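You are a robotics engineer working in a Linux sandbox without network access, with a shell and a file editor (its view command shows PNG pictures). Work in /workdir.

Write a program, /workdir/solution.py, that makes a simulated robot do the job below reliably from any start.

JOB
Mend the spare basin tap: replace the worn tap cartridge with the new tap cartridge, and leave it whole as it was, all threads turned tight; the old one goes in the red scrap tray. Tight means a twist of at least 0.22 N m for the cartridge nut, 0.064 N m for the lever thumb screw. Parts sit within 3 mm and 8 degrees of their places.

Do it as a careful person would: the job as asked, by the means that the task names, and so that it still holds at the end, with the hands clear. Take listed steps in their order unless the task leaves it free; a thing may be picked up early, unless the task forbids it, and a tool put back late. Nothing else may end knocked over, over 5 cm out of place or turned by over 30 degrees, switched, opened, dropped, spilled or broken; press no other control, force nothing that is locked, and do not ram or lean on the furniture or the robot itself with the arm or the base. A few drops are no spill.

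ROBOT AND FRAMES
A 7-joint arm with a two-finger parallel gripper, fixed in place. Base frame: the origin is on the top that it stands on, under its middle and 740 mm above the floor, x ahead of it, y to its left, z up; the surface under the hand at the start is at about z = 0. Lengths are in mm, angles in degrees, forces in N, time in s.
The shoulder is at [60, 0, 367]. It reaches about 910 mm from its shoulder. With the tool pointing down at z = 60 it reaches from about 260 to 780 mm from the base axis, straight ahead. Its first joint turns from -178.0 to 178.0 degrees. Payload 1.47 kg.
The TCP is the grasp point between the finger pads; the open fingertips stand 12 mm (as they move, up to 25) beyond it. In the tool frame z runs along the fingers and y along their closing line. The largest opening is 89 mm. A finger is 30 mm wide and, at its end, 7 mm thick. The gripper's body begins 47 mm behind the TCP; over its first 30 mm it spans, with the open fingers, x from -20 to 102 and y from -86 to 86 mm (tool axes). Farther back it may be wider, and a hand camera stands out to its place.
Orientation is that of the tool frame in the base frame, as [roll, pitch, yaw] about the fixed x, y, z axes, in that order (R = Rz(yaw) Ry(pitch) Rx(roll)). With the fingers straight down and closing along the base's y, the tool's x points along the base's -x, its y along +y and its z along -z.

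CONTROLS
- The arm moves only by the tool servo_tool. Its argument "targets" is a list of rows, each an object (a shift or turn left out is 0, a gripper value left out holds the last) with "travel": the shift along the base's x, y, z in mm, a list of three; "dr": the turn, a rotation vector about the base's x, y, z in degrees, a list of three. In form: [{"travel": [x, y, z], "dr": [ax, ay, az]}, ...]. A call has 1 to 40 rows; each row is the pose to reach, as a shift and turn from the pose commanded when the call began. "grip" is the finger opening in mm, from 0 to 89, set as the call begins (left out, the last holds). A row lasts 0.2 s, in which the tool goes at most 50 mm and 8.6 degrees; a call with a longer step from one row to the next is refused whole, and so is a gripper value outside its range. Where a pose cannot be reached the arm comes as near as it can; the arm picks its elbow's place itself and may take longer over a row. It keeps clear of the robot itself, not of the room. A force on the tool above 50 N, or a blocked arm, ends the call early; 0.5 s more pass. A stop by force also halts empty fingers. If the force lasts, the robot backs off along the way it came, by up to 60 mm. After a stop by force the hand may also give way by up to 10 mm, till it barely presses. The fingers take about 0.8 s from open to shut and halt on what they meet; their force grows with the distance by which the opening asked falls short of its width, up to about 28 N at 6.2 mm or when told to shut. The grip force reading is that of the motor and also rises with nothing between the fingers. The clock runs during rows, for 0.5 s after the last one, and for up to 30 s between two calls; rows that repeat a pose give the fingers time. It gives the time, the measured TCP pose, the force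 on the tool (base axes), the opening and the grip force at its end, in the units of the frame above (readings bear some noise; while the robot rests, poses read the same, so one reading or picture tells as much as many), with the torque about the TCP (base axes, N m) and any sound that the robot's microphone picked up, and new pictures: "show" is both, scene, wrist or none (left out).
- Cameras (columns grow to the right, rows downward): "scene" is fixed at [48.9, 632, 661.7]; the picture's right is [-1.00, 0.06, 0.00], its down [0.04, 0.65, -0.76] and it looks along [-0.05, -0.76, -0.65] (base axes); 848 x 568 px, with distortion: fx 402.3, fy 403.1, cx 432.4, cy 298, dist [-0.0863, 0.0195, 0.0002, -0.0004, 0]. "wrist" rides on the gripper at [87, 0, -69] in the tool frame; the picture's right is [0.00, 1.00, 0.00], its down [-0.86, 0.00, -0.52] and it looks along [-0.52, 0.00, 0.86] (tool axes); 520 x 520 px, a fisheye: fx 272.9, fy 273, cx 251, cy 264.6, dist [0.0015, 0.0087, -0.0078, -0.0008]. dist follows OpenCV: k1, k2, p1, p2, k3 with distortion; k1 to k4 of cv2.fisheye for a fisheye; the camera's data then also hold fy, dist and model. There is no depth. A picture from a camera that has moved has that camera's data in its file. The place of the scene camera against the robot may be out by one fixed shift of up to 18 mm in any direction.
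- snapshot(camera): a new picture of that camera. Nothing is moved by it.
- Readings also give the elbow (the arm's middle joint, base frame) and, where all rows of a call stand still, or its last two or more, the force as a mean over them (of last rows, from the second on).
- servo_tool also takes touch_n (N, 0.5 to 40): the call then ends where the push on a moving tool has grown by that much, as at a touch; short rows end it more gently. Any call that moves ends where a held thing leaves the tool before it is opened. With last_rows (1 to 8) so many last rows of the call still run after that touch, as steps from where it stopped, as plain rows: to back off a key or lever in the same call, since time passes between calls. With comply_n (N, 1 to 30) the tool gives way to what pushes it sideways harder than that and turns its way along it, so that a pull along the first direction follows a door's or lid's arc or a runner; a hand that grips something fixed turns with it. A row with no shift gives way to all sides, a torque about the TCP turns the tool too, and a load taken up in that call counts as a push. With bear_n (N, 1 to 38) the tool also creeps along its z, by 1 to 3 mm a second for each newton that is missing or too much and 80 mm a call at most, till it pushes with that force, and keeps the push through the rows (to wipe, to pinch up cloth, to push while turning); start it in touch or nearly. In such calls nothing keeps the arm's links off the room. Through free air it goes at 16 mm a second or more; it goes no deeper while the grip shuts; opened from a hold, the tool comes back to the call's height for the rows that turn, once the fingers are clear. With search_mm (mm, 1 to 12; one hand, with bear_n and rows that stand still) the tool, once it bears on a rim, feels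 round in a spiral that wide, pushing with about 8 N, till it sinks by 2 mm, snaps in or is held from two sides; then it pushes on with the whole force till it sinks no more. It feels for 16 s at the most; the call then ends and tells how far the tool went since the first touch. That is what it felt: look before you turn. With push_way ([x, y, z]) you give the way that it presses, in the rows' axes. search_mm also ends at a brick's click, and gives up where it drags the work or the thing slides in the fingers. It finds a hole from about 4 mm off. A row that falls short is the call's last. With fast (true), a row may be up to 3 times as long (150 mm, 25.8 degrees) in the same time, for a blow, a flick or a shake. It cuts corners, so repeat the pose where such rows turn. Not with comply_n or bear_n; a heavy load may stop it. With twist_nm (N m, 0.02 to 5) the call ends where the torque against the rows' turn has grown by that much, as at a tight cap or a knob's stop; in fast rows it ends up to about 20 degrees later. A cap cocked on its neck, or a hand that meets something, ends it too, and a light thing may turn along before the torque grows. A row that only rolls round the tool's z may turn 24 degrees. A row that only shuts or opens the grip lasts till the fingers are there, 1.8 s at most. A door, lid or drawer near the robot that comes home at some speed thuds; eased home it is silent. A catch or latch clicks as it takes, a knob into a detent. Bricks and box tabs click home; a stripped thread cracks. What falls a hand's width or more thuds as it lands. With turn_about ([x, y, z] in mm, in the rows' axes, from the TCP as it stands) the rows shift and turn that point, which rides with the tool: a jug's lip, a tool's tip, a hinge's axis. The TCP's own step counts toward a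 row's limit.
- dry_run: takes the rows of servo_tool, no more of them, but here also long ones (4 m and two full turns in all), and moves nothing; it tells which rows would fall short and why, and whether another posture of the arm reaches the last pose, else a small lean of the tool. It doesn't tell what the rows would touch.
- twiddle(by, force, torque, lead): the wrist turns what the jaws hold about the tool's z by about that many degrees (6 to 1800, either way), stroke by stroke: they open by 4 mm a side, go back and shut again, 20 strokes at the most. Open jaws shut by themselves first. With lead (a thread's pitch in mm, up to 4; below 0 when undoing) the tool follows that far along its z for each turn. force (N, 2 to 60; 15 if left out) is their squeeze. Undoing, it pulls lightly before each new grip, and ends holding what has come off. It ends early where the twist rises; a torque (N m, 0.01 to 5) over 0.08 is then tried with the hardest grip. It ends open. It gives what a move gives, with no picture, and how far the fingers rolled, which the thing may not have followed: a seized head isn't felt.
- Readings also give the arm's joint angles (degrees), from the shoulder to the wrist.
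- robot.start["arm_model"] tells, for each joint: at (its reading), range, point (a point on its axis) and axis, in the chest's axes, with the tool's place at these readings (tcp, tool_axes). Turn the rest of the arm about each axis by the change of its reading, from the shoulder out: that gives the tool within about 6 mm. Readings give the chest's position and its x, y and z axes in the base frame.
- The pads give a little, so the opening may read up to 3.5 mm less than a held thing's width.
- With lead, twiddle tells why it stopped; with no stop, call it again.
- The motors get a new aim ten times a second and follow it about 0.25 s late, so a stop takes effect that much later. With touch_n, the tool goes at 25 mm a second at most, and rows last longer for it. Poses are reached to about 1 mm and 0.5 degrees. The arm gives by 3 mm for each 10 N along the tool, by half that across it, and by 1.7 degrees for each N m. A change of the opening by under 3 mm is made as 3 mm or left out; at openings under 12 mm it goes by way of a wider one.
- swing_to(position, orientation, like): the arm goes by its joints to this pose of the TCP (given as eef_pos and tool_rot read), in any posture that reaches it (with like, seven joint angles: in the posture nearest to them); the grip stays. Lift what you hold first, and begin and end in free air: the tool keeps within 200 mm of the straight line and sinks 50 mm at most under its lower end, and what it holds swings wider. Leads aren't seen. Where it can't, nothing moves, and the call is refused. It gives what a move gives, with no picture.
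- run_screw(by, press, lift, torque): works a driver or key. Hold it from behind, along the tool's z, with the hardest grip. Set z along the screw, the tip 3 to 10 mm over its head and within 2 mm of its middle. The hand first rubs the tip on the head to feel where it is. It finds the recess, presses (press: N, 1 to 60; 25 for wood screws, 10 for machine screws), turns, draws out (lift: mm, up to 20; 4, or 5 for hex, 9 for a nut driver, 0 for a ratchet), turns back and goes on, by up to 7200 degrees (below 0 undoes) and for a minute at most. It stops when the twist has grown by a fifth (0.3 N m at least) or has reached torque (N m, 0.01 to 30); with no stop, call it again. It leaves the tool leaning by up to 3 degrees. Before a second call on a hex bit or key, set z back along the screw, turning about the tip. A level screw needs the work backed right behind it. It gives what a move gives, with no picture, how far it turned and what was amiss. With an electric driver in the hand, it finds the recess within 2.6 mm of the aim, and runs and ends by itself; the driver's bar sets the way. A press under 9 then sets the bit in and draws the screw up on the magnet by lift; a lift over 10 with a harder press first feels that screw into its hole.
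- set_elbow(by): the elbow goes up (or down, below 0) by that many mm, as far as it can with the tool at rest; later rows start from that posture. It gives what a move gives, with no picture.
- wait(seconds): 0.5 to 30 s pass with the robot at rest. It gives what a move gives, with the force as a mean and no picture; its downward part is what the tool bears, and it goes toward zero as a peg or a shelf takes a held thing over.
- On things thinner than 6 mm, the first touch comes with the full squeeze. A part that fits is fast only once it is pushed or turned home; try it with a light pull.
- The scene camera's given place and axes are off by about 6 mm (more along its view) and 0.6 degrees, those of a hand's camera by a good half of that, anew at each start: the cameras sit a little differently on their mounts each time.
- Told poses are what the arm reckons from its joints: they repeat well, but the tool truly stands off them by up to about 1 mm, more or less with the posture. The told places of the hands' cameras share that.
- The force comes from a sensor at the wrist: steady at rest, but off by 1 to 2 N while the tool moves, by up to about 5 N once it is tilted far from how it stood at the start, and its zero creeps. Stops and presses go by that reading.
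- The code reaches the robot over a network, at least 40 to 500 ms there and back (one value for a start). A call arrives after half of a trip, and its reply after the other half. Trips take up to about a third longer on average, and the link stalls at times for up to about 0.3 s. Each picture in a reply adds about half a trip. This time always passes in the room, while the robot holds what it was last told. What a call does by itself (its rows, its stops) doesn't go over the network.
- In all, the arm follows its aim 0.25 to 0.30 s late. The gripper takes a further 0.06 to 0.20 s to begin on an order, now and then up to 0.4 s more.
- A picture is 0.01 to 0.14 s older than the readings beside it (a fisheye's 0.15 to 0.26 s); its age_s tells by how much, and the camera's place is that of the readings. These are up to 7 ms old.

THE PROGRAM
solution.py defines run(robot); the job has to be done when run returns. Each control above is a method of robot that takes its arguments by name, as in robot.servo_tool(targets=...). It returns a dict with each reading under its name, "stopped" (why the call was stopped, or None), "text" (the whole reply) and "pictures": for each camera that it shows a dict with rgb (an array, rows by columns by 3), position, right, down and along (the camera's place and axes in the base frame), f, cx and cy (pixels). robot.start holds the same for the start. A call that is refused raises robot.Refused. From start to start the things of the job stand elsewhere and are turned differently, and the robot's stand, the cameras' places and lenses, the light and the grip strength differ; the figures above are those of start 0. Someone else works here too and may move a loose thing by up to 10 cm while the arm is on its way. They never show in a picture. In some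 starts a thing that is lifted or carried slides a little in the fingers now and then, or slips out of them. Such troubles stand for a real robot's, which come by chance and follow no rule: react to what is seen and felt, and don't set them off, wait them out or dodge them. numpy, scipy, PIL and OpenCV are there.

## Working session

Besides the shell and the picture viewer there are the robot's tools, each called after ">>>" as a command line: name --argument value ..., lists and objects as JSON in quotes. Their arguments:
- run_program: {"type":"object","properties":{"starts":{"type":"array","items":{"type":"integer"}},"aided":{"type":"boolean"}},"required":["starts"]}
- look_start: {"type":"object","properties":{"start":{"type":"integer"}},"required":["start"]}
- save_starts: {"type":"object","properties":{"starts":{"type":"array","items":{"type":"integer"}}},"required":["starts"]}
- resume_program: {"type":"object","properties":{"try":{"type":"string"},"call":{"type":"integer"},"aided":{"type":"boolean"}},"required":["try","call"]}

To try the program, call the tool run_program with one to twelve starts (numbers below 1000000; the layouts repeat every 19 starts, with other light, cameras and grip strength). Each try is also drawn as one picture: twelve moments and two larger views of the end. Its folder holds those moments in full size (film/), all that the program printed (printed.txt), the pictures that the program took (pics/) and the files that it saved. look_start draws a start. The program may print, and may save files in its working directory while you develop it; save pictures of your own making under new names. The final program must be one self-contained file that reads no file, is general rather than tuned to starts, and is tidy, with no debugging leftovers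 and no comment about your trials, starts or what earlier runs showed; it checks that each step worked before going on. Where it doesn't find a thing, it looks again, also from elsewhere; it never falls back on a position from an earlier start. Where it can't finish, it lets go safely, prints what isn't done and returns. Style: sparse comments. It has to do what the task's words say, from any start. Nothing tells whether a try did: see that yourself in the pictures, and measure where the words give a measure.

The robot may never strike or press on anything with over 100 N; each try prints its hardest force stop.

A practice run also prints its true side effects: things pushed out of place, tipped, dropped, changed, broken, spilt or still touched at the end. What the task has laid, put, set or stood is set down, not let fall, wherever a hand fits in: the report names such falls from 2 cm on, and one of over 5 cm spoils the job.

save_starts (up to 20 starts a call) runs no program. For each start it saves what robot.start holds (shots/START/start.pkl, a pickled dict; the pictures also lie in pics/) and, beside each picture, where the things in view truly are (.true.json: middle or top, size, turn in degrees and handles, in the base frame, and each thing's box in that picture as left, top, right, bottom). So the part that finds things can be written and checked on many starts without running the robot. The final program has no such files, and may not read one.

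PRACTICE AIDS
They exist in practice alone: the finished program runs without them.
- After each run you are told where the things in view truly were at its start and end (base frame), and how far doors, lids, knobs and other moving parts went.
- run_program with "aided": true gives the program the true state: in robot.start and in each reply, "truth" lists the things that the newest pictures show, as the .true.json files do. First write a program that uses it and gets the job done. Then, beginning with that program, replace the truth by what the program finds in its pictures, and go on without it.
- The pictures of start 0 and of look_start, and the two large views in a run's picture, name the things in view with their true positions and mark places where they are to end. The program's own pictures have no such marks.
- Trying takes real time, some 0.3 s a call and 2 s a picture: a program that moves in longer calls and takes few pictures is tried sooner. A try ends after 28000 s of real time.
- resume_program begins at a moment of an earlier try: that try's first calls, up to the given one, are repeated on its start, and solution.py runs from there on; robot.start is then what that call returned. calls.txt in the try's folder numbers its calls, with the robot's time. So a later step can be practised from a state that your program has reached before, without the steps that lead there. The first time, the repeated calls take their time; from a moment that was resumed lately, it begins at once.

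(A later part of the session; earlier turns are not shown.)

```bash
cd /workdir; cat dev/job.py
```

```text
Held = namedtuple('Held', 'part grip lean usual')  # grip: its pose in the tool's axes; lean: to set it down with
PECKS = [(0, 0), (1.5, 0), (-1.5, 0), (0.8, 1.4), (-0.8, -1.4), (0.8, -1.4), (-0.8, 1.4), (3, 0), (-3, 0),
         (2.3, 1.4), (-2.3, -1.4), (2.3, -1.4), (-2.3, 1.4), (4.5, 0), (-4.5, 0)]
WIGGLE = (1.5, 3, 1.5, 0, -1.5, -3, -1.5, 0, 2.5, 5, 2.5, 0, -2.5, -5, -2.5, 0, 0)


class Job:
    def __init__(self, robot):
        self.robot, self.hand, self.bench = robot, Hand(robot), Bench()
        self.mount, self.offset = np.zeros(6), np.zeros(3)
        self.overviews, self.errors = [], {}
        self.held = None

    # Looking

    def look(self):
        return View(self.robot.snapshot(camera='wrist')['pictures']['wrist'], self.mount)

    def travel(self, place, yaw=None, z=CARRY, lean=0., **args):
        hand = self.hand
        if hand.p[2] < z - 1:
            hand.move(at(hand.p, z), hold=0)
        yaw = heading(self.bench.facing if yaw is None else yaw, place)
        if not hand.move(at(place, z), yaw, lean, step=48, **args):
            raise Trouble('the arm did not get there')

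    def look_from(self, place, yaw, z=CARRY, **args):
        place = within_reach(place, z)
        if self.hand.p[2] < CARRY - 1:
            self.hand.move(at(self.hand.p, CARRY), hold=0)
        yaw = bearing(place) - 180 + np.clip(wrap(yaw + 180 - bearing(place)), -160, 160)
        self.hand.move(place, yaw, 0., step=48, **args)
        return self.look()

    def mat(self, view):
        _, log, ok = view.plan(self.bench.board.middle, self.bench.board.yaw, (400, 140), 8)
        return np.median(log[ok], 0)

    def locate_board(self):
        score, middle, yaw = max((find_board(View(p)) for p in self.robot.start['pictures'].values()), key=first)
        for sector in (0, 45, 90, 0, -45, -90):
            if score > 0.45:
                front = yaw + 90 if way(yaw + 90) @ middle > 0 else yaw - 90
                view = self.look_from(middle, front + 270, 380)
                score, middle, yaw = find_board(view)
                if score > 0.45:
                    self.bench.board = Slab(at(middle, BOARD_Z), front - 90 + wrap(yaw + 90 - front, 180), BOARD_HALF)
                    return view
            score, middle, yaw = find_board(self.look_from(520 * way(sector), sector - 180, 420))
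        raise Trouble('the board with the tap is not in sight')

    def locate_tap(self):
        """Looks at the tap from all sides, which also gives the camera's true mount."""
        bench = self.bench
        views, self.overviews = [self.locate_board()], []
        middle, front = find_plate(views[0], bench.board.middle, bench.board.yaw + 90)
        for side, z in ((0, 240), (270, 240), (180, 330), (90, 240), (180, CARRY)):
            station = middle - AXIS_BEHIND_MIDDLE * way(front), front + side, z
            views.append(self.look_from(*station, grip=89))
            self.overviews.append((station, views[-1]))
        middle, front, share, mount = fit_plate(views, middle, front)
        if share < 0.3:
            raise Trouble("the tap's plate is not clearly seen")

        def likeness(front):
            axis = middle - AXIS_BEHIND_MIDDLE * way(front)
            return sum(slide(views, part.shape, Pose(at(axis, part.seat), turn(front)), grid(4, 1), 1.5)[0]
                       for part in (SCREW, LEVER))

        self.mount, front = mount, max((front, front + 180), key=likeness)
        bench.plate, bench.axis = Slab(middle, front - 90, PLATE_HALF), middle - AXIS_BEHIND_MIDDLE * way(front)
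        for view in views:
            self.note_loose_things(view)

    def note_loose_things(self, view):
        """Takes the places of the blue cartridge and the red tray from a picture; tells whether it shows the tray."""
        bench, mat = self.bench, self.mat(view)
        points, log, ok = view.plan(at(bench.board.middle, 30), bench.board.yaw, (470, 200), 2)
        tap = cover(view, drum(27, 20, 182) + bench.axis, view.project(points).reshape(-1, 2)).reshape(ok.shape)
        ok &= (apart(points, bench.axis) > 50) & (tap < 0.5)
        for patch, area in blobs((blueness(log, mat) > 0.5) & ok, points, 2)[:1]:
            if area > 250 and NEW in bench.loose and not (self.hand.load and self.held.part is NEW):
                bench.loose[NEW] = Pose(at(patch.mean(0), bench.floor(patch.mean(0))), turn(0))
        for patch, area in blobs((redness(log, mat) > 0.5) & ok, points, 2)[:1]:
            (x, y), size, angle = cv2.minAreaRect(patch[:, :2].astype(np.float32))
            if area > 6000 and min(size) > 80 and 100 < max(size) < 135:
                bench.tray = Slab(np.array([x, y, 0.]), angle if size[0] > size[1] else angle + 90, TRAY_HALF)
                return True
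        return False

    def over_tap(self, yaw=None, **args):
        """Goes over the tap and sees where it stands now."""
        bench = self.bench
        for attempt in range(6):
            self.travel(bench.axis, yaw, z=CARRY + 10 * attempt, **args)
            view = self.look()
            middle, front, share, _ = fit_plate([view], bench.plate.middle, bench.front, self.mount)
            if share < 0.4:
                middle, front = find_plate(view, bench.board.middle, bench.front)
                middle, front, share, _ = fit_plate([view], middle, front, self.mount)
            if share >= 0.4:
                before, bench.plate = bench.axis, Slab(middle, front - 90, PLATE_HALF)
                bench.axis = middle - AXIS_BEHIND_MIDDLE * way(front) + self.offset
                if apart(bench.axis, before) < 4:
                    self.note_loose_things(view)
                    return view
        raise Trouble('the tap is not clearly seen')

    def over_tray(self):
        """Goes over the tray and waits till it is seen at rest."""
        bench = self.bench
        for attempt in range(10):
            before = bench.tray
            view = before and self.look_from(before.middle, bench.facing + 90 * (attempt // 2), self.carry_height())
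            if not (view and self.note_loose_things(view)):
                side = (1, -1, 0)[attempt % 3] * 200 * way(bench.board.yaw)
                self.note_loose_things(self.look_from(bench.board.middle + side, bench.facing, 340))
            elif apart(bench.tray.middle, before.middle) < 4:
                return
        raise Trouble('the red tray is not in sight')

    def sight(self, part, pose, slack):
        """The pose of a part seen standing near the given one, from where the hand is, or None."""
        views = [self.look()]
        seen = refine(views, part.shape, slide(views, part.shape, pose, grid(10, 1), 1.5)[1], free=False)[1]
        return seen if quality(views, part.shape, seen) > 0.08 and apart(seen.place, pose.place) < slack else None

    def inspect(self, part, point, edge=np.min):
        """Looks from three sides at a part that lies about a point: how well it is seen, and its pose."""
        shape, z = part.shape, max(CARRY, point[2] + 70)
        views = [self.look_from(point, bearing(point) - 180 + side, z) for side in (-120, 0, 120)]
        pose = fit_pose(views, part, point, 26, edge)[1]
        others = [other.shape.centre(where) for other, where in self.bench.loose.items() if where and other is not part]
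        seen = quality(views, shape, pose) * all(apart(shape.centre(pose), p) > 15 for p in others)
        points = shape.points(pose)
        gap = (points[:, 2] - self.bench.floor(points)).min()
        pose = Pose(pose.place - UP * gap * (gap < 6), pose.rot)
        for rest in (pitch for _, pitch in part.lies if part is not LEVER and abs(pitch - tilt(pose.rot)) < 7):
            rot = Rot.from_euler('yz', (rest, bearing(pose.rot.apply(UP))), degrees=True)
            pose = shape.resting(rot, at(shape.centre(pose), shape.points(pose)[:, 2].min()))
        return seen, pose

    def survey(self, part):
        """Looks over the board again: the pictures, points on it, and how much at each speaks for the part."""
        bench, views, signs = self.bench, [], 0.
        level = at(bench.board.middle, BOARD_Z) + part.shape.middle
        for station, before in self.overviews[:4]:
            view = self.look_from(*station, grip=89)
            self.note_loose_things(view)
            (points, new, ok), (_, old, _) = (v.plan(level, bench.board.yaw, (540, 280), 2) for v in (view, before))
            rays = unit(points - view.origin)
            for *middle, radius in bench.things(part):
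                ok &= np.sum((middle - view.origin) ** 2) - (rays @ (middle - view.origin)) ** 2 > (radius + 4) ** 2
            sign = blueness(new, self.mat(view)) / 2 if part is NEW else difference(old, new)
            signs = signs + cv2.GaussianBlur(sign * ok, (0, 0), 5)
            views.append(view)
        return views, points, signs * np.where(bench.board.holds(points, -20), 1, 0.4) * (apart(points, 0 * UP) < 820)

    def search(self, part):
        bench, shape = self.bench, part.shape
        views, points, signs = self.survey(part)
        peaks = (signs == cv2.dilate(signs, np.ones((21, 21)))) & (signs > 0.03)
        spots = points[peaks][np.argsort(-signs[peaks])[:8]]
        guesses = sorted((fit_pose(views, part, at(p, bench.floor(p)), 20) for p in spots), key=first, reverse=True)
        best = (0.1, None)
        for point in (shape.centre(pose) for _, pose in guesses[:4]):
            seen, pose = self.inspect(part, at(point, bench.floor(point)))
            if signs[apart(points, shape.centre(pose)) < 15].max(initial=0) > 0.03:
                best = max(best, (seen, pose), key=first)
            if best[0] > 0.2:
                break
        if not best[1]:
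            bench.loose[part] = None
            raise Trouble('it is not in sight')
        return best[1]

    # Feeling

    def feel_top(self, part, start=12.):
        """Lowers the fingertips onto a part on the tap and tells how far it lies over its seat."""
        hand, z = self.hand, part.seat + part.top + FINGERTIP
        hand.move(at(self.bench.axis, max(z + start, hand.p[2])), hold=0)
        hand.move(at(self.bench.axis, z + start), grip=15 if part.width < 30 else 20, hold=3)
        return hand.pos[2] - z if hand.touch(z - 3, 2.5, 2) else -np.inf

    def centre_on_tap(self):
        """Finds the tap's height and axis by feel, at the thumb screw."""
        hand, bench = self.hand, self.bench
        self.over_tap(grip=15)
        over = self.feel_top(SCREW)
        if abs(over) > 3:
            raise Trouble('the thumb screw is not where it was seen')
        hand.rise += over
        hand.sync()
        hand.move(hand.p + 10 * UP, grip=40, hold=3)
        axis = bench.axis.copy()
        for yaw in (bench.facing - 90, bench.facing):
            for _ in range(3):
                hand.move(at(axis, SCREW.seat + SCREW.hold), heading(yaw, axis), step=8, spin=20, fast=True)
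                if not hand.clasp(SCREW.width):
                    hand.release(SCREW.width)
                    raise Trouble('the thumb screw is not between the fingers')
                shift = (hand.pos - axis) @ way(yaw + 90)
                axis += shift * way(yaw + 90)
                hand.release(SCREW.width)
                if abs(shift) < 0.8:
                    break
        self.offset, bench.axis = self.offset + axis - bench.axis, axis

    # Taking and putting down

    def carry_height(self):
        return CARRY + 60 if self.hand.load and not self.held.usual else CARRY

    def take_up(self, part, pose=None, lean=None):
        """Notes that the fingers hold a part; a lean is given for a grip that is not the usual one."""
        hand = self.hand
        pose = pose or Pose(hand.p - part.hold * UP, turn(hand.yaw + 180))
        back = attitude(hand.yaw, hand.lean).inv()
        self.held = Held(part, Pose(back.apply(pose.place - hand.p), back * pose.rot), lean or 0., lean is None)
        self.bench.loose[part], hand.load = None, hand.opening

    def lower_and_clasp(self, z, width):
        hand = self.hand
        hand.move(at(hand.p, min(z + 45, hand.p[2])), hold=0)
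        if hand.touch(z, 4, 5):
            hand.move(hand.p + UP)
        if hand.p[2] > z + 5 or not hand.clasp(width):
            hand.release(width)
            raise Trouble('it is not between the fingers')

    def lift(self):
        hand = self.hand
        if not hand.move(hand.p + 20 * UP, step=3, touch_n=14, hold=0):
            hand.release(hand.load)
            raise Trouble('it is stuck')
        hand.move(at(hand.p, max(hand.p[2], CARRY)), step=8 if hand.p[2] > 130 else 25, hold=0)

    def put_down(self, floor):
        """Lowers the held part till it touches, lets go and backs away from it."""
        hand, part, grip = self.hand, self.held.part, self.held.grip
        rot, width = attitude(hand.yaw, hand.lean), hand.load
        z = floor - rot.apply(np.vstack([part.shape.points(grip), corners(hand_boxes(width))]))[:, 2].min()
        hand.move(at(hand.p, z + 60), hold=0)
        if hand.touch(z + 16, 3, 5):
            self.bench.blocked.append((*at(hand.p, floor + 10), 35))
            raise Trouble('something is in the way')
        if not hand.touch(z - 10, 2, 2.5):
            raise Trouble('there is nothing to set it on')
        pose = part.shape.resting(rot * grip.rot, at(hand.pos + rot.apply(part.shape.centre(grip)), floor))
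        hand.release(width)
        self.bench.loose[part] = pose
        hand.move(hand.p + 55 * UP, step=20)
        return pose

    def park(self):
        hand, (part, grip, lean, usual), z = self.hand, self.held, self.carry_height()
        if hand.p[2] < z - 1:
            hand.move(at(hand.p, z), step=15, hold=0)
        options = self.bench.free_places(part, grip, lean, hand.load + 18)
        place, yaw = next((option for option in options if usual or hand.reaches(*option, lean)), (None, None))
        if place is None:
            raise Trouble('there is no free place for it on the board')
        self.travel(place, yaw, z, lean)
        pose = self.put_down(BOARD_Z)
        seen = usual and part.width > 10 and self.sight(part, pose, 4.5)
        if seen:
            self.bench.loose[part] = seen
            self.errors.setdefault(part, turn(-hand.yaw).apply(seen.place - pose.place))

    def true_place(self, seen, yaw):
        """Takes off the error that showed on parts that the hand had just put down."""
        return seen - turn(yaw).apply(np.median(list(self.errors.values()) or [np.zeros(3)], 0))

    def take(self, part, slack):
        """Takes a standing part in the usual grip, if it is seen within `slack` of its last place."""
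        hand, bench, pose = self.hand, self.bench, self.bench.loose[part]
        own = bearing(pose.rot.apply((-1, 0, 0)))
        yaw = max(own + np.arange(0, 1 if part is LEVER else 360, 15),
                  key=lambda yaw: bench.comfort(part, pose.place, yaw) - 0.03 * abs(wrap(yaw - own)))
        if bench.comfort(part, pose.place, yaw) < 0:
            return False
        self.travel(pose.place, yaw, grip=part.width + 18, hold=0)
        for _ in range(4):
            hand.move(pose.place + (part.hold + 55) * UP)
            before, pose = pose, self.sight(part, pose, slack)
            if not pose:
                return False
            if apart(pose.place, before.place) < 2:
                break
        bench.loose[part] = pose
        askew = wrap(bearing(pose.rot.apply((-1, 0, 0))) - own)
        hand.move(at(self.true_place(pose.place, yaw), hand.p[2]), hand.yaw + askew, hold=0)
        self.lower_and_clasp(pose.place[2] + part.hold, part.width)
        self.take_up(part)
        self.lift()
        return True

    def take_cartridge(self):
        """Takes the new cartridge by the flats of its stem, centring it from two sides."""
        hand, bench = self.hand, self.bench

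        def comfort(*yaws):
            return min(bench.comfort(NEW, place, yaw) for yaw in yaws) - 0.01 * abs(wrap(yaws[-1] - bench.facing))

        def view_from(yaw, z):
            hand.move(place + z * UP, heading(yaw, place))
            return self.look()

        self.note_loose_things(self.look_from(bench.loose[NEW].place, bench.facing))
        place = bench.loose[NEW].place
        yaw = max(range(0, 360, 15), key=lambda yaw: comfort(yaw, yaw + 90))
        self.travel(place, yaw, grip=NEW.width + 18, hold=0)
        views = [view_from(yaw, 128), view_from(yaw + 90, 128)]
        place, rib, match = fit_cartridge(views, [self.mat(view) for view in views], place)
        yaw, last = max(((rib + a + b, rib + a) for a in (0, 90, 180, 270) for b in (90, -90)), key=lambda yaws:
                        comfort(*yaws) - 0.02 * abs(wrap(yaws[1] - rib - 180)))
        if match < 0.75 or comfort(yaw, last) < -2:
            return False
        view = view_from(yaw, 118)
        before, place = place, fit_cartridge([view], [self.mat(view)], place)[0]
        if apart(place, before) > 4:
            return False
        hand.move(at(self.true_place(place, yaw), hand.p[2]), hold=0)
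        self.lower_and_clasp(place[2] + NEW.hold, NEW.width)
        hand.release(NEW.width)
        hand.move(yaw=heading(last, place))
        self.lower_and_clasp(hand.p[2], NEW.width)
        self.take_up(NEW, Pose(hand.p - NEW.hold * UP, turn(rib)))
        self.lift()
        return True

    def pick(self, part, pose):
        """Takes a part as it lies, so that the hand can turn it toward upright."""
        hand, width, z = self.hand, 2 * max(part.shape.walls)[0], CARRY + 40
        hand.move(at(hand.p, max(hand.p[2], z)), grip=width + 18, hold=0)
        options = self.bench.grips(part, pose)[:20]
        place, yaw, lean, after = next((o for o in options if hand.reaches(*o[:3])), (None,) * 4)
        if place is None:
            raise Trouble('the hand cannot get at it')
        self.travel(place, yaw, z, lean)
        self.lower_and_clasp(place[2], width)
        self.take_up(part, pose, after)
        self.lift()

    def topple(self, pose):
        """Tips the lever, which lies on its side, over onto its foot."""
        hand, axis = self.hand, way(bearing(pose.rot.apply(UP)))
        start = LEVER.shape.centre(pose) + 36 * axis + (FINGERTIP + 11) * UP
        yaw = max(bearing(axis) + np.array([0, 180]), key=lambda yaw: self.bench.comfort(LEVER, start, yaw))
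        self.travel(start, yaw, grip=15)
        hand.move(start + 45 * UP, hold=0)
        if not hand.touch(start[2], 3, 5):
            hand.move(start - 34 * axis, step=3, touch_n=6)

    def recover(self, part, relocate=False):
        """Finds a part that is astray; ends with it standing on the board, or in the hand if it is the worn one."""
        hand, bench = self.hand, self.bench
        for _ in range(6):
            pose = None
            if not bench.loose[part]:
                self.over_tap()
                over = self.feel_top(part, 45)
                hand.move(hand.p + 10 * UP, hold=0)
                if over > -3:
                    seen, pose = self.inspect(part, at(bench.axis, part.seat + part.top + over), np.max)
                    pose = pose if seen > 0.1 else None
                if -3 < over < part.rests + 1 and (not pose or tilt(pose.rot) < 12 or part.width == 10):
                    self.take_off(part, over, bearing(pose.rot.apply((-1, 0, 0))) if pose and part is LEVER else None)
            if not hand.load:
                pose = pose or self.search(part)
                aloft = pose.place[2] > TRAY_RIM + 40
                bench.loose[part] = None if aloft else pose
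                if bench.in_tray(part, pose) if part is WORN else tilt(pose.rot) < 10 and not (aloft or relocate):
                    return
                if part is LEVER and abs(pose.rot.apply((0, 1, 0))[2]) > 0.8 and not aloft:
                    self.topple(pose)
                    continue
                self.pick(part, pose)
            if part is WORN:
                return
            usual, relocate = self.held.usual, False
            self.park()
            if usual:
                return
        raise Trouble('it could not be stood upright')

    # The tap

    def unscrew(self, part, z):
        hand, axis = self.hand, self.bench.axis
        middle, highest = bearing(axis) - 180, part.seat + part.hold + 4 * part.pitch
        for _ in range(9):
            hand.move(at(axis, z), middle - 140, spin=24, fast=True, hold=0)
            if not hand.clasp(part.width):
                break
            z += part.pitch * 280 / 360
            hand.move(at(axis, z), middle + 140, spin=24, fast=True, hold=0)
            if hand.move(at(axis, z + 7), step=2, touch_n=3, hold=0) and abs(hand.opening - part.width) < 4:
                return
            hand.move(at(axis, z), grip=part.width + 14, hold=0)
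            z = min(z, highest)
        hand.release(part.width)
        raise Trouble('it does not come off its thread')

    def take_off(self, part, over=0., yaw=None):
        hand, z = self.hand, part.seat + part.hold + over
        self.over_tap(yaw, grip=part.width + 18)
        self.bench.loose[part] = None
        self.lower_and_clasp(z, part.width)
        if part.pitch:
            hand.release(part.width)
            self.unscrew(part, z)
        self.take_up(part)
        self.lift()

    def scrap(self):
        hand, bench, (part, grip, lean, _) = self.hand, self.bench, self.held
        self.over_tray()
        yaw, z = hand.yaw, self.carry_height()
        self.travel(bench.tray.middle - attitude(yaw, lean).apply(part.shape.centre(grip)), yaw, z, lean)
        pose = self.put_down(TRAY_Z)
        self.over_tray()
        if not bench.in_tray(part, pose):
            raise Trouble('it is not in the tray')

    def lower_on(self, part):
        """Lowers the held part over the tap, a little to the side each time, till it goes in."""
        hand, bench = self.hand, self.bench
        askew = bearing((DOWN * self.held.grip.rot).apply((1, 0, 0)))
        self.over_tap(bench.front - askew)
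        yaw, z = heading(bench.front - askew, bench.axis), part.seat + part.hold
        clear = z + part.free + 10
        if part is SCREW:  # its hole is shallow, so the depth is taken against the lever's top beside it
            hand.move(at(bench.axis + 9 * way(yaw), clear), yaw)
            hand.touch(z, 3, 3)
            z = hand.pos[2] - (LEVER.seat + LEVER.top - SCREW.seat)
            hand.move(at(hand.p, clear), hold=0)
        for dx, dy in PECKS:
            hand.move(at(bench.axis + dx * way(yaw) + dy * way(yaw + 90), clear), yaw)
            hand.touch(z - 4, 3, 3)
            if part.rests < hand.pos[2] - z < part.entered:
                hand.bear(5, WIGGLE)
            if hand.pos[2] - z < part.rests:
                return hand.release(part.width)
            clear = max(z + part.free, hand.pos[2] + 4)
            hand.move(at(hand.p, clear), step=8, hold=0)
        raise Trouble('it does not go on')

    def press_home(self, part):
        hand = self.hand
        over = self.feel_top(part)
        for _ in range(3):
            if not -2 < over < part.rests + 2:
                break
            hand.bear(26)
            over = self.feel_top(part, 6)
            if over < 0.6:
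                break
        if abs(over) > 1:
            raise Trouble('it does not go home')

    def holds_twist(self, part):
        """Leans on a thread in small steps and tells whether it bears the twist."""
        hand = self.hand
        rest, firm = hand.twist, False
        if hand.clasp(part.width):
            for _ in range(10):
                hand.move(yaw=hand.yaw - 15 / part.width - 0.2)
                firm = hand.twist - rest >= part.tight
                if firm:
                    break
        hand.release(part.width)
        return firm

    def screw_home(self, part):
        hand, axis, z = self.hand, self.bench.axis, part.seat + part.hold
        hand.move(at(axis, z + 2.5 * part.pitch))
        for _ in range(6):
            stopped = not hand.do('twiddle', by=720, force=20, lead=part.pitch, torque=1.1 * part.tight)
            if hand.opening < part.width / 2:
                raise Trouble('it is not between the fingers')
            hand.move(at(axis, max(hand.p[2], z)))
            if stopped and self.holds_twist(part):
                if abs(self.feel_top(part)) > 1.5:
                    raise Trouble('it went tight before it was home')
                return
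        raise Trouble('it does not turn tight')

    # The steps

    def find_tap(self, again):
        self.locate_tap()
        self.centre_on_tap()

    def remove(self, part, again):
        if part in self.bench.loose:
            self.recover(part)
        else:
            self.take_off(part)
        if self.hand.load:
            self.scrap() if part is WORN else self.park()

    def fit(self, part, again):
        bench = self.bench
        for attempt in range(again, again + 5):
            if attempt or not bench.loose[part] or tilt(bench.loose[part].rot) > 10:
                self.recover(part, attempt % 3 == 2)
            if self.take_cartridge() if part is NEW else self.take(part, 10 if attempt else 3.5):
                break
        else:
            raise Trouble('it could not be picked up')
        self.lower_on(part)
        self.screw_home(part) if part.pitch else self.press_home(part)
        if part is LEVER:
            self.over_tap(grip=60)
            seen = self.sight(part, bench.seated(part), 5)
            if seen and abs(wrap(bearing(seen.rot.apply((1, 0, 0))) - bench.front)) > 7:
                raise Trouble('it does not point along the spout')
        del bench.loose[part]

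    def withdraw(self):
        """Sets down whatever the hand holds and takes the hand clear."""
        hand = self.hand
        for attempt in range(6):
            try:
                if hand.load and attempt < 4:
                    self.park()
                elif hand.load:
                    self.put_down(self.bench.floor(hand.p))
                elif hand.opening > 3 and hand.last['grasp_force'] > 10:
                    hand.release(hand.opening)
                if hand.move(at(hand.p, max(hand.p[2], CARRY + 30)), step=15):
                    return
            except (Trouble, self.robot.Refused):
                continue

    def attend(self, step, *args):
        """Tries a step till it works; gives None, or what went wrong last."""
        for again in range(6):
            try:
                return step(*args, again)
            except (Trouble, self.robot.Refused) as trouble:
                reason = str(trouble)
                self.withdraw()
        return reason


def run(robot):
    job = Job(robot)
    steps = [('find the tap', job.find_tap)]
    steps += [('take off the ' + part.name, job.remove, part) for part in (SCREW, LEVER, DOME, NUT)]
    steps += [('put the worn cartridge in the tray', job.remove, WORN)]
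    steps += [('fit the ' + part.name, job.fit, part) for part in (NEW, NUT, DOME, LEVER, SCREW)]
    for count, (task, *step) in enumerate(steps):
        reason = job.attend(*step)
        if reason:
            print('Not done: %s (%s)' % (task, reason), *(later[0] for later in steps[count + 1:]), sep='; ')
            return
    job.withdraw()
    print('The tap is mended.')
```

```bash
cd /workdir; cat dev/motion.py dev/parts.py dev/bench.py
```

```text
"""Replaces the cartridge of the spare basin tap. Lengths are in mm, angles in degrees."""
from collections import namedtuple
from dataclasses import dataclass

import cv2
import numpy as np
from scipy.ndimage import gaussian_filter1d
from scipy.optimize import least_squares, minimize
from scipy.spatial.transform import Rotation as Rot

UP = np.array([0., 0., 1.])
DOWN = Rot.from_euler('xyz', [180, 0, 180], degrees=True)


class Trouble(Exception):
    pass


def wrap(a, period=360.):
    return (a + period / 2) % period - period / 2


def way(deg):
    return np.array([np.cos(np.radians(deg)), np.sin(np.radians(deg)), 0.])


def bearing(v):
    return float(np.degrees(np.arctan2(v[1], v[0])))


def unit(v):
    return v / (np.linalg.norm(v, axis=-1, keepdims=True) + 1e-9)


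def apart(a, b):
    return np.linalg.norm((a - b)[..., :2], axis=-1)


def at(p, z):
    return np.array([p[0], p[1], z], float)


def turn(deg):
    return Rot.from_euler('z', deg, degrees=True)


def tilt(rot):
    return np.degrees(np.arccos(np.clip(rot.apply(UP)[2], -1, 1)))


def first(pair):
    return pair[0]


def attitude(yaw, lean):
    """Yaw is the way that the hand's camera looks; a lean about the closing line raises the camera."""
    return turn(yaw) * Rot.from_euler('y', lean, degrees=True) * DOWN


def heading(yaw, place):
    """The same yaw, unwrapped so that the last joint stays in its range at that place."""
    middle = bearing(place) - 180
    return middle + wrap(yaw - middle)


def strain(yaw, place):
    return max(abs(wrap(yaw + 180 - bearing(place))) - 140, 0)


def within_reach(place, z):
    radius = np.hypot(*place[:2])
    return at(place * np.clip(radius, 310, 745 - 0.4 * (z - 220)) / radius, z)


class Hand:
    """Moves the tool to absolute poses, keeping track of the pose last commanded."""

    def __init__(self, robot):
        self.robot, self.last = robot, robot.start
        self.lean = self.rise = self.load = 0.
        self.sync()

    pos = property(lambda self: np.array(self.last['eef_pos'], float) - self.rise * UP)
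    opening = property(lambda self: self.last['opening'])
    twist = property(lambda self: self.last['moment'][2])

    def sync(self):
        rot = Rot.from_euler('xyz', self.last['tool_rot'], degrees=True)
        q = (rot * DOWN.inv()).as_quat()
        guess = bearing(self.pos) - 180 - self.last['joint angles'][6]
        self.p, self.yaw = self.pos, guess + wrap(2 * np.degrees(np.arctan2(q[2], q[3])) - guess)
        self.slant = turn(-self.yaw) * rot

    def do(self, name, **args):
        """Makes a call and tells whether it ran to its end."""
        self.last = getattr(self.robot, name)(**args)
        self.sync()
        stopped = self.last['stopped'] or ''
        if self.load and (self.opening < self.load - 4 or 'left the tool' in stopped):
            self.load = 0.
            raise Trouble('it slipped out of the fingers')
        return not stopped and 'out of reach' not in self.last['text']

    def path(self, p, yaw, lean, count):
        tip = (attitude(0, lean) * self.slant.inv()).as_rotvec()
        return [(self.p + f * (p - self.p), self.yaw + f * (yaw - self.yaw), Rot.from_rotvec(f * tip) * self.slant)
                for f in np.arange(1, count + 1) / count]

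    def rows(self, poses):
        back = (turn(self.yaw) * self.slant).inv()
        return [{'travel': (p - self.p).tolist(), 'dr': (turn(yaw) * slant * back).as_rotvec(degrees=True).tolist()}
                for p, yaw, slant in poses]

    def move(self, p=None, yaw=None, lean=None, step=40., spin=8., hold=1, **args):
        p = self.p if p is None else p
        yaw = self.yaw if yaw is None else yaw
        self.lean = self.lean if lean is None else lean
        angle = abs(yaw - self.yaw) + np.degrees((attitude(0, self.lean) * self.slant.inv()).magnitude())
        count = int(np.ceil(max(np.linalg.norm(p - self.p) / step, angle / spin, 1)))
        poses, chunk = self.path(p, yaw, self.lean, count), min(40 - hold, int(160 * count / max(angle, 1)))
        while poses:
            now, poses = poses[:chunk], poses[chunk:]
            if not self.do('servo_tool', targets=self.rows(now + now[-1:] * (0 if poses else hold)), **args):
                return False
            self.p, self.yaw, self.slant = now[-1]
        return True

    def reaches(self, p, yaw, lean):
        poses = self.path(at(p, self.p[2]), heading(yaw, p), lean, 8)
        try:
            reply = self.robot.dry_run(targets=self.rows(poses + [(p, *poses[-1][1:])]))
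        except self.robot.Refused:
            return False
        return 'every row is in reach' in reply['text']

    def touch(self, z, force=2.5, step=3.):
        """Goes straight down toward z and tells whether it met something."""
        return not self.move(at(self.p, z), step=step, touch_n=force, hold=0)

    def bear(self, force, turns=(0,) * 6):
        """Pushes along the fingers while giving way sideways."""
        self.do('servo_tool', targets=[{'dr': [0, 0, a]} for a in turns], bear_n=force, comply_n=1.5)

    def clasp(self, width):
        self.move(grip=0, hold=0)
        return abs(self.opening - width) < 4

    def release(self, width):
        self.load = 0.
        self.move(grip=width + 18, hold=0)


@dataclass(eq=False)
class Part:
    name: str
    shape: Shape
    lies: tuple  # roll and pitch of each way it may come to rest
    width: float  # between the pads
    seat: float  # height of its foot when fitted
    hold: float  # TCP over its foot
    top: float  # over its foot, where the fingertips press on it
    free: float  # over its seat: clear of the tap,
    entered: float  # on its way in,
    rests: float  # and all the way in, but not yet fastened
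    pitch: float = 0.
    tight: float = 0.  # N m


ROUND = ((0, 0), (0, 90), (0, 180))
CARTRIDGE = Shape([(0, 0), (12.5, 0), (12.5, 38), (5.8, 38), (5.8, 65), (0, 65)])
SCREW = Part('thumb screw', Shape([(0, 0), (1.8, 0), (1.8, 6), (10.8, 6), (10.8, 19.5), (0, 20)]), ROUND + ((0, 30),),
             width=22, seat=162, hold=33, top=20, free=10, entered=4, rests=4, pitch=1., tight=0.09)
LEVER = Part('lever', Shape([(8, 0), (21, 0), (21, 21), (3.5, 21)], hollow=13,
                            blade=[(22, 0, 16.5), (83, 0, 28)], dots=[(2.6, 21, 15), (2.6, 21, -15)]),
             ((0, 0), (180, -5), (90, 9), (-90, 9), (0, 88)),
             width=42, seat=147, hold=27, top=20.9, free=17, entered=8, rests=3)
DOME = Part('dome', Shape([(22.3, 0), (24, 0), (24, 34), (21, 39), (9, 39)], hollow=35), ROUND,
            width=48, seat=107, hold=33, top=39.3, free=34, entered=13, rests=3.5)
NUT = Part('cartridge nut', Shape([(17.7, 0), (20.5, 0), (20.5, 25), (9, 25)], hollow=23), ROUND,
           width=41, seat=112, hold=29, top=25, free=31, entered=12, rests=5.5, pitch=1.5, tight=0.27)
WORN, NEW = (Part(age + ' cartridge', CARTRIDGE, ROUND[:2], width=10, seat=95, hold=69, top=38, free=28, entered=16,
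                  rests=2) for age in ('worn', 'new'))


def attitudes(part):
    for roll, pitch in part.lies:
        plain = part is not LEVER and pitch % 180 == 0
        for yaw in range(0, 1 if plain else 360, 10 if part is LEVER else 15):
            yield Rot.from_euler('xyz', (roll, pitch, yaw), degrees=True)


def fit_pose(views, part, point, reach, edge=np.min):
    """Score and pose of a part within reach of a point that is level with its lowest (or highest) edge."""
    shifts = grid(reach, 2., (-1.,))
    found = sorted((slide(views, part.shape, part.shape.resting(rot, point, edge), shifts, 2.)
                    for rot in attitudes(part)), key=first)
    return max((refine(views, part.shape, pose) for _, pose in found[-5:]), key=first)


def difference(old, new):
    """How much two pictures of one place differ, apart from light and small shifts."""
    old, new = (log - cv2.GaussianBlur(log, (0, 0), 18) for log in (old, new))
    near = np.ones((3, 3))
    return np.clip(np.maximum(new - cv2.dilate(old, near), cv2.erode(old, near) - new).max(-1) - 0.08, 0, 0.6)


class Slab(namedtuple('Slab', 'middle yaw half')):
    """A level rectangle; yaw is its long way."""

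    def holds(self, points, margin=0.):
        local = (points - self.middle) @ turn(self.yaw).as_matrix()
        return (np.abs(local[..., :2]) < np.subtract(self.half, margin)).all(-1)

    def rim(self, z, radius):
        a, b = np.subtract(self.half, radius)
        local = [(x, y, 0) for x in np.linspace(-a, a, 12) for y in (-b, b)]
        local += [(x, y, 0) for x in (-a, a) for y in np.linspace(-b, b, 10)[1:-1]]
        return [(*p, radius) for p in at(self.middle, z - radius) + turn(self.yaw).apply(local)]


def hand_boxes(opening):
    """Fingertips, fingers, body, camera and wrist as boxes in the tool's axes."""
    w = opening / 2
    return np.array([[(-15, w, 0), (15, w + 8, FINGERTIP)], [(-15, -w - 8, 0), (15, -w, FINGERTIP)],
                     [(-15, w, -47), (15, w + 20, 0)], [(-15, -w - 20, -47), (15, -w, 0)],
                     [(-27, -w - 43, -85), (27, w + 43, -47)], [(20, -20, -130), (102, 20, -50)],
                     [(-58, -20, -130), (0, 20, -85)], [(-45, -55, -330), (45, 55, -85)]])


def corners(boxes):
    return np.vstack([box(*b.T) for b in boxes])


class Bench:
    """Where things are. A part in `loose` is off the tap; its pose is None while it is held or astray."""

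    def __init__(self):
        self.board = self.plate = self.tray = self.axis = None
        self.loose, self.blocked = {NEW: None}, []

    front = property(lambda self: self.plate.yaw + 90)
    facing = property(lambda self: self.plate.yaw + 270)

    def floor(self, points):
        z = np.zeros(points.shape[:-1])
        for slab, level in ((self.board, BOARD_Z), (self.plate, PLATE_Z), (self.tray, TRAY_Z)):
            z = np.where(slab.holds(points), level, z) if slab else z
        return z

    def seated(self, part):
        return Pose(at(self.axis, part.seat), turn(self.front))

    def things(self, but=None):
        """The tap and the parts as balls (x, y, z, radius)."""
        balls = [(*at(self.axis, z), 27) for z in range(35, 100, 12)]
        balls += [(*at(self.axis + r * way(self.front), 74), 16) for r in range(30, 101, 10)]
        for part in (SCREW, LEVER, DOME, NUT, WORN, NEW):
            pose = self.loose.get(part, self.seated(part))
            if pose and part is not but:
                balls += [(*(pose.place + pose.rot.apply(p)), radius) for p, radius in part.shape.balls]
        return np.array(balls)

    def room(self, places, rot, boxes, but):
        """The least gap to other things, and to the leaflet behind the board, with the TCP at each of the places."""
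        rims = self.plate.rim(PLATE_Z, 6) + (self.tray.rim(TRAY_RIM, 6) if self.tray else [])
        balls = np.vstack([self.things(but)] + rims + self.blocked)
        local = (balls[:, :3] - places[:, None]) @ rot.as_matrix()
        gaps = [(np.linalg.norm(local - np.clip(local, *b), axis=-1) - balls[:, 3]).min(1) for b in boxes]
        points = places[:, None] + rot.apply(corners(boxes))
        back = (points - self.board.middle) @ way(self.board.yaw + 90) + BOARD_HALF[1] + 20 + 0.3 * points[..., 2]
        return np.min(gaps + [back.min(1)], 0)

    def comfort(self, part, place, yaw):
        """Above zero where the hand can take a standing part in the usual grip."""
        room = self.room(place + part.hold * UP[None], attitude(yaw, 0), hand_boxes(part.width + 18), part)[0]
        return min(room, 8) + 1 - 0.3 * strain(yaw, place)

    def in_tray(self, part, pose):
        points = part.shape.points(pose)
        return self.tray.holds(points).all() and points[:, 2].min() < TRAY_Z + 8

    def free_places(self, part, grip, lean, opening):
        """Hand places and yaws that set a held part down on the board, the best first."""
        spots = self.board.middle + turn(self.board.yaw).apply(box(range(-380, 381, 10), range(-70, 101, 10), [0]))
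        spots = spots[(apart(spots, self.axis) > 135) & (np.abs(apart(spots, 0 * UP) - 540) < 200)]
        own = part.shape.points(grip)
        boxes = np.concatenate([hand_boxes(opening), [(own.min(0), own.max(0))]])
        options = []
        for swing in range(-180, 180, 30):
            yaw, rot = self.facing + swing, attitude(self.facing + swing, lean)
            places = spots - rot.apply(part.shape.centre(grip))
            places[:, 2] = BOARD_Z - rot.apply(np.vstack([own, corners(boxes[:-1])]))[:, 2].min()
            room = self.room(places, rot, boxes, part)
            flat = (self.floor(places[:, None] + rot.apply(corners(boxes[-1:]))) == BOARD_Z).all(1)
            value = (8 * np.minimum(room, 15) + 2 * np.minimum(room, 25) - 0.3 * apart(spots, self.axis)
                     - 0.5 * np.maximum(apart(spots, 0 * UP) - 700, 0) - 1e4 * ((room < 4) | ~flat))
            best = value.argmax()
            askew = wrap(bearing((rot * grip.rot).apply((1, 0, 0))) - self.front) if part is LEVER else swing
            awkward = abs(askew) * (0.1 if lean else 1) + 4 * strain(yaw, places[best])
            options.append((value[best] - awkward, places[best], yaw))
        return [(place, yaw) for value, place, yaw in sorted(options, key=first, reverse=True) if value > -5e3]

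    def grips(self, part, pose):
        """Ways to take a part as it lies and turn it toward upright: hand place, yaw, lean, and the lean after."""
        shape, axis, lying = part.shape, pose.rot.apply(UP), tilt(pose.rot)
        radius, low, high = max(shape.walls)
        wall = pose.place + np.outer(np.arange(low + 0.5, high), axis)
        boxes, points = hand_boxes(2 * radius + 18), shape.points(pose)
        nose = pose.rot.apply((1, 0, 0)) if part is LEVER else axis
        if part is LEVER:
            yaws = bearing(pose.rot.apply((0, 1, 0))) + np.array([90, 270])
        else:
            yaws = bearing(axis) + np.array([0, 180]) if 10 < lying < 170 else self.facing + np.arange(0, 360, 30)
        stages = () if part is WORN else (0, 57) if part is LEVER else [pitch for _, pitch in part.lies]
        options = []
        for yaw in yaws:
            signed = bearing((axis[2], axis @ way(yaw)))
            turns = {(round(wrap(s * stage - signed)), stage) for stage in stages for s in (1, -1) if stage < lying - 10}
            offsets = turn(yaw).apply(box(range(-30, 31, 2), [0], range(-10, 60, 1)))
            for lean in range(-40, 66, 5):
                rot, places = attitude(yaw, lean), wall.mean(0) + offsets
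                ends = places[:, None] + rot.apply(corners(boxes))
                local = (wall - places[:, None]) @ rot.as_matrix()
                depth = np.minimum(15 - np.abs(local[..., 0]), FINGERTIP - 1 - local[..., 2])
                value = 4 * np.minimum(np.clip(depth / 5, 0, 1).sum(1), 12) - 0.3 * np.abs(local[..., 0].mean(1))
                ok = (value > 12) & ((ends[..., 2] - self.floor(ends)).min(1) > 1) & (local[..., 2].min(1) > -5)
                if not ok.any():
                    continue
                places, value = places[ok], value[ok] + 0.2 * offsets[ok, 2]
                room = self.room(places, rot, boxes, part)
                value += 6 * np.minimum(room, 5) - 1e4 * (room < -2) - 0.2 * abs(lean) - 3 * strain(yaw, pose.place)
                value += 10 * (nose @ way(yaw) < 0) - 0.01 * abs(wrap(yaw - self.facing))
                for by, stage in turns | {(0, lying)}:
                    if not -55 <= lean + by <= 80:
                        continue
                    up = (attitude(yaw, lean + by) * rot.inv()).inv().apply(UP)
                    lowest = (points @ up).min()
                    fall = np.maximum(lowest + 1 - places @ up - (rot.apply(corners(boxes)) @ up).min(), 0)
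                    sinks = shape.centre(pose) @ up - lowest - shape.middle[2]
                    allowed = (fall <= (25 if stage == 57 else 0)) & ((by == 0) | (sinks < 20))
                    worth = value + (60 + 0.3 * (lying - stage)) * (by != 0) - 0.2 * abs(lean + by) - fall - 1e4 * ~allowed
                    options.append((worth.max(), places[worth.argmax()], yaw, lean, lean + by))
        return [option[1:] for option in sorted(options, key=first, reverse=True) if option[0] > -5e3]
```

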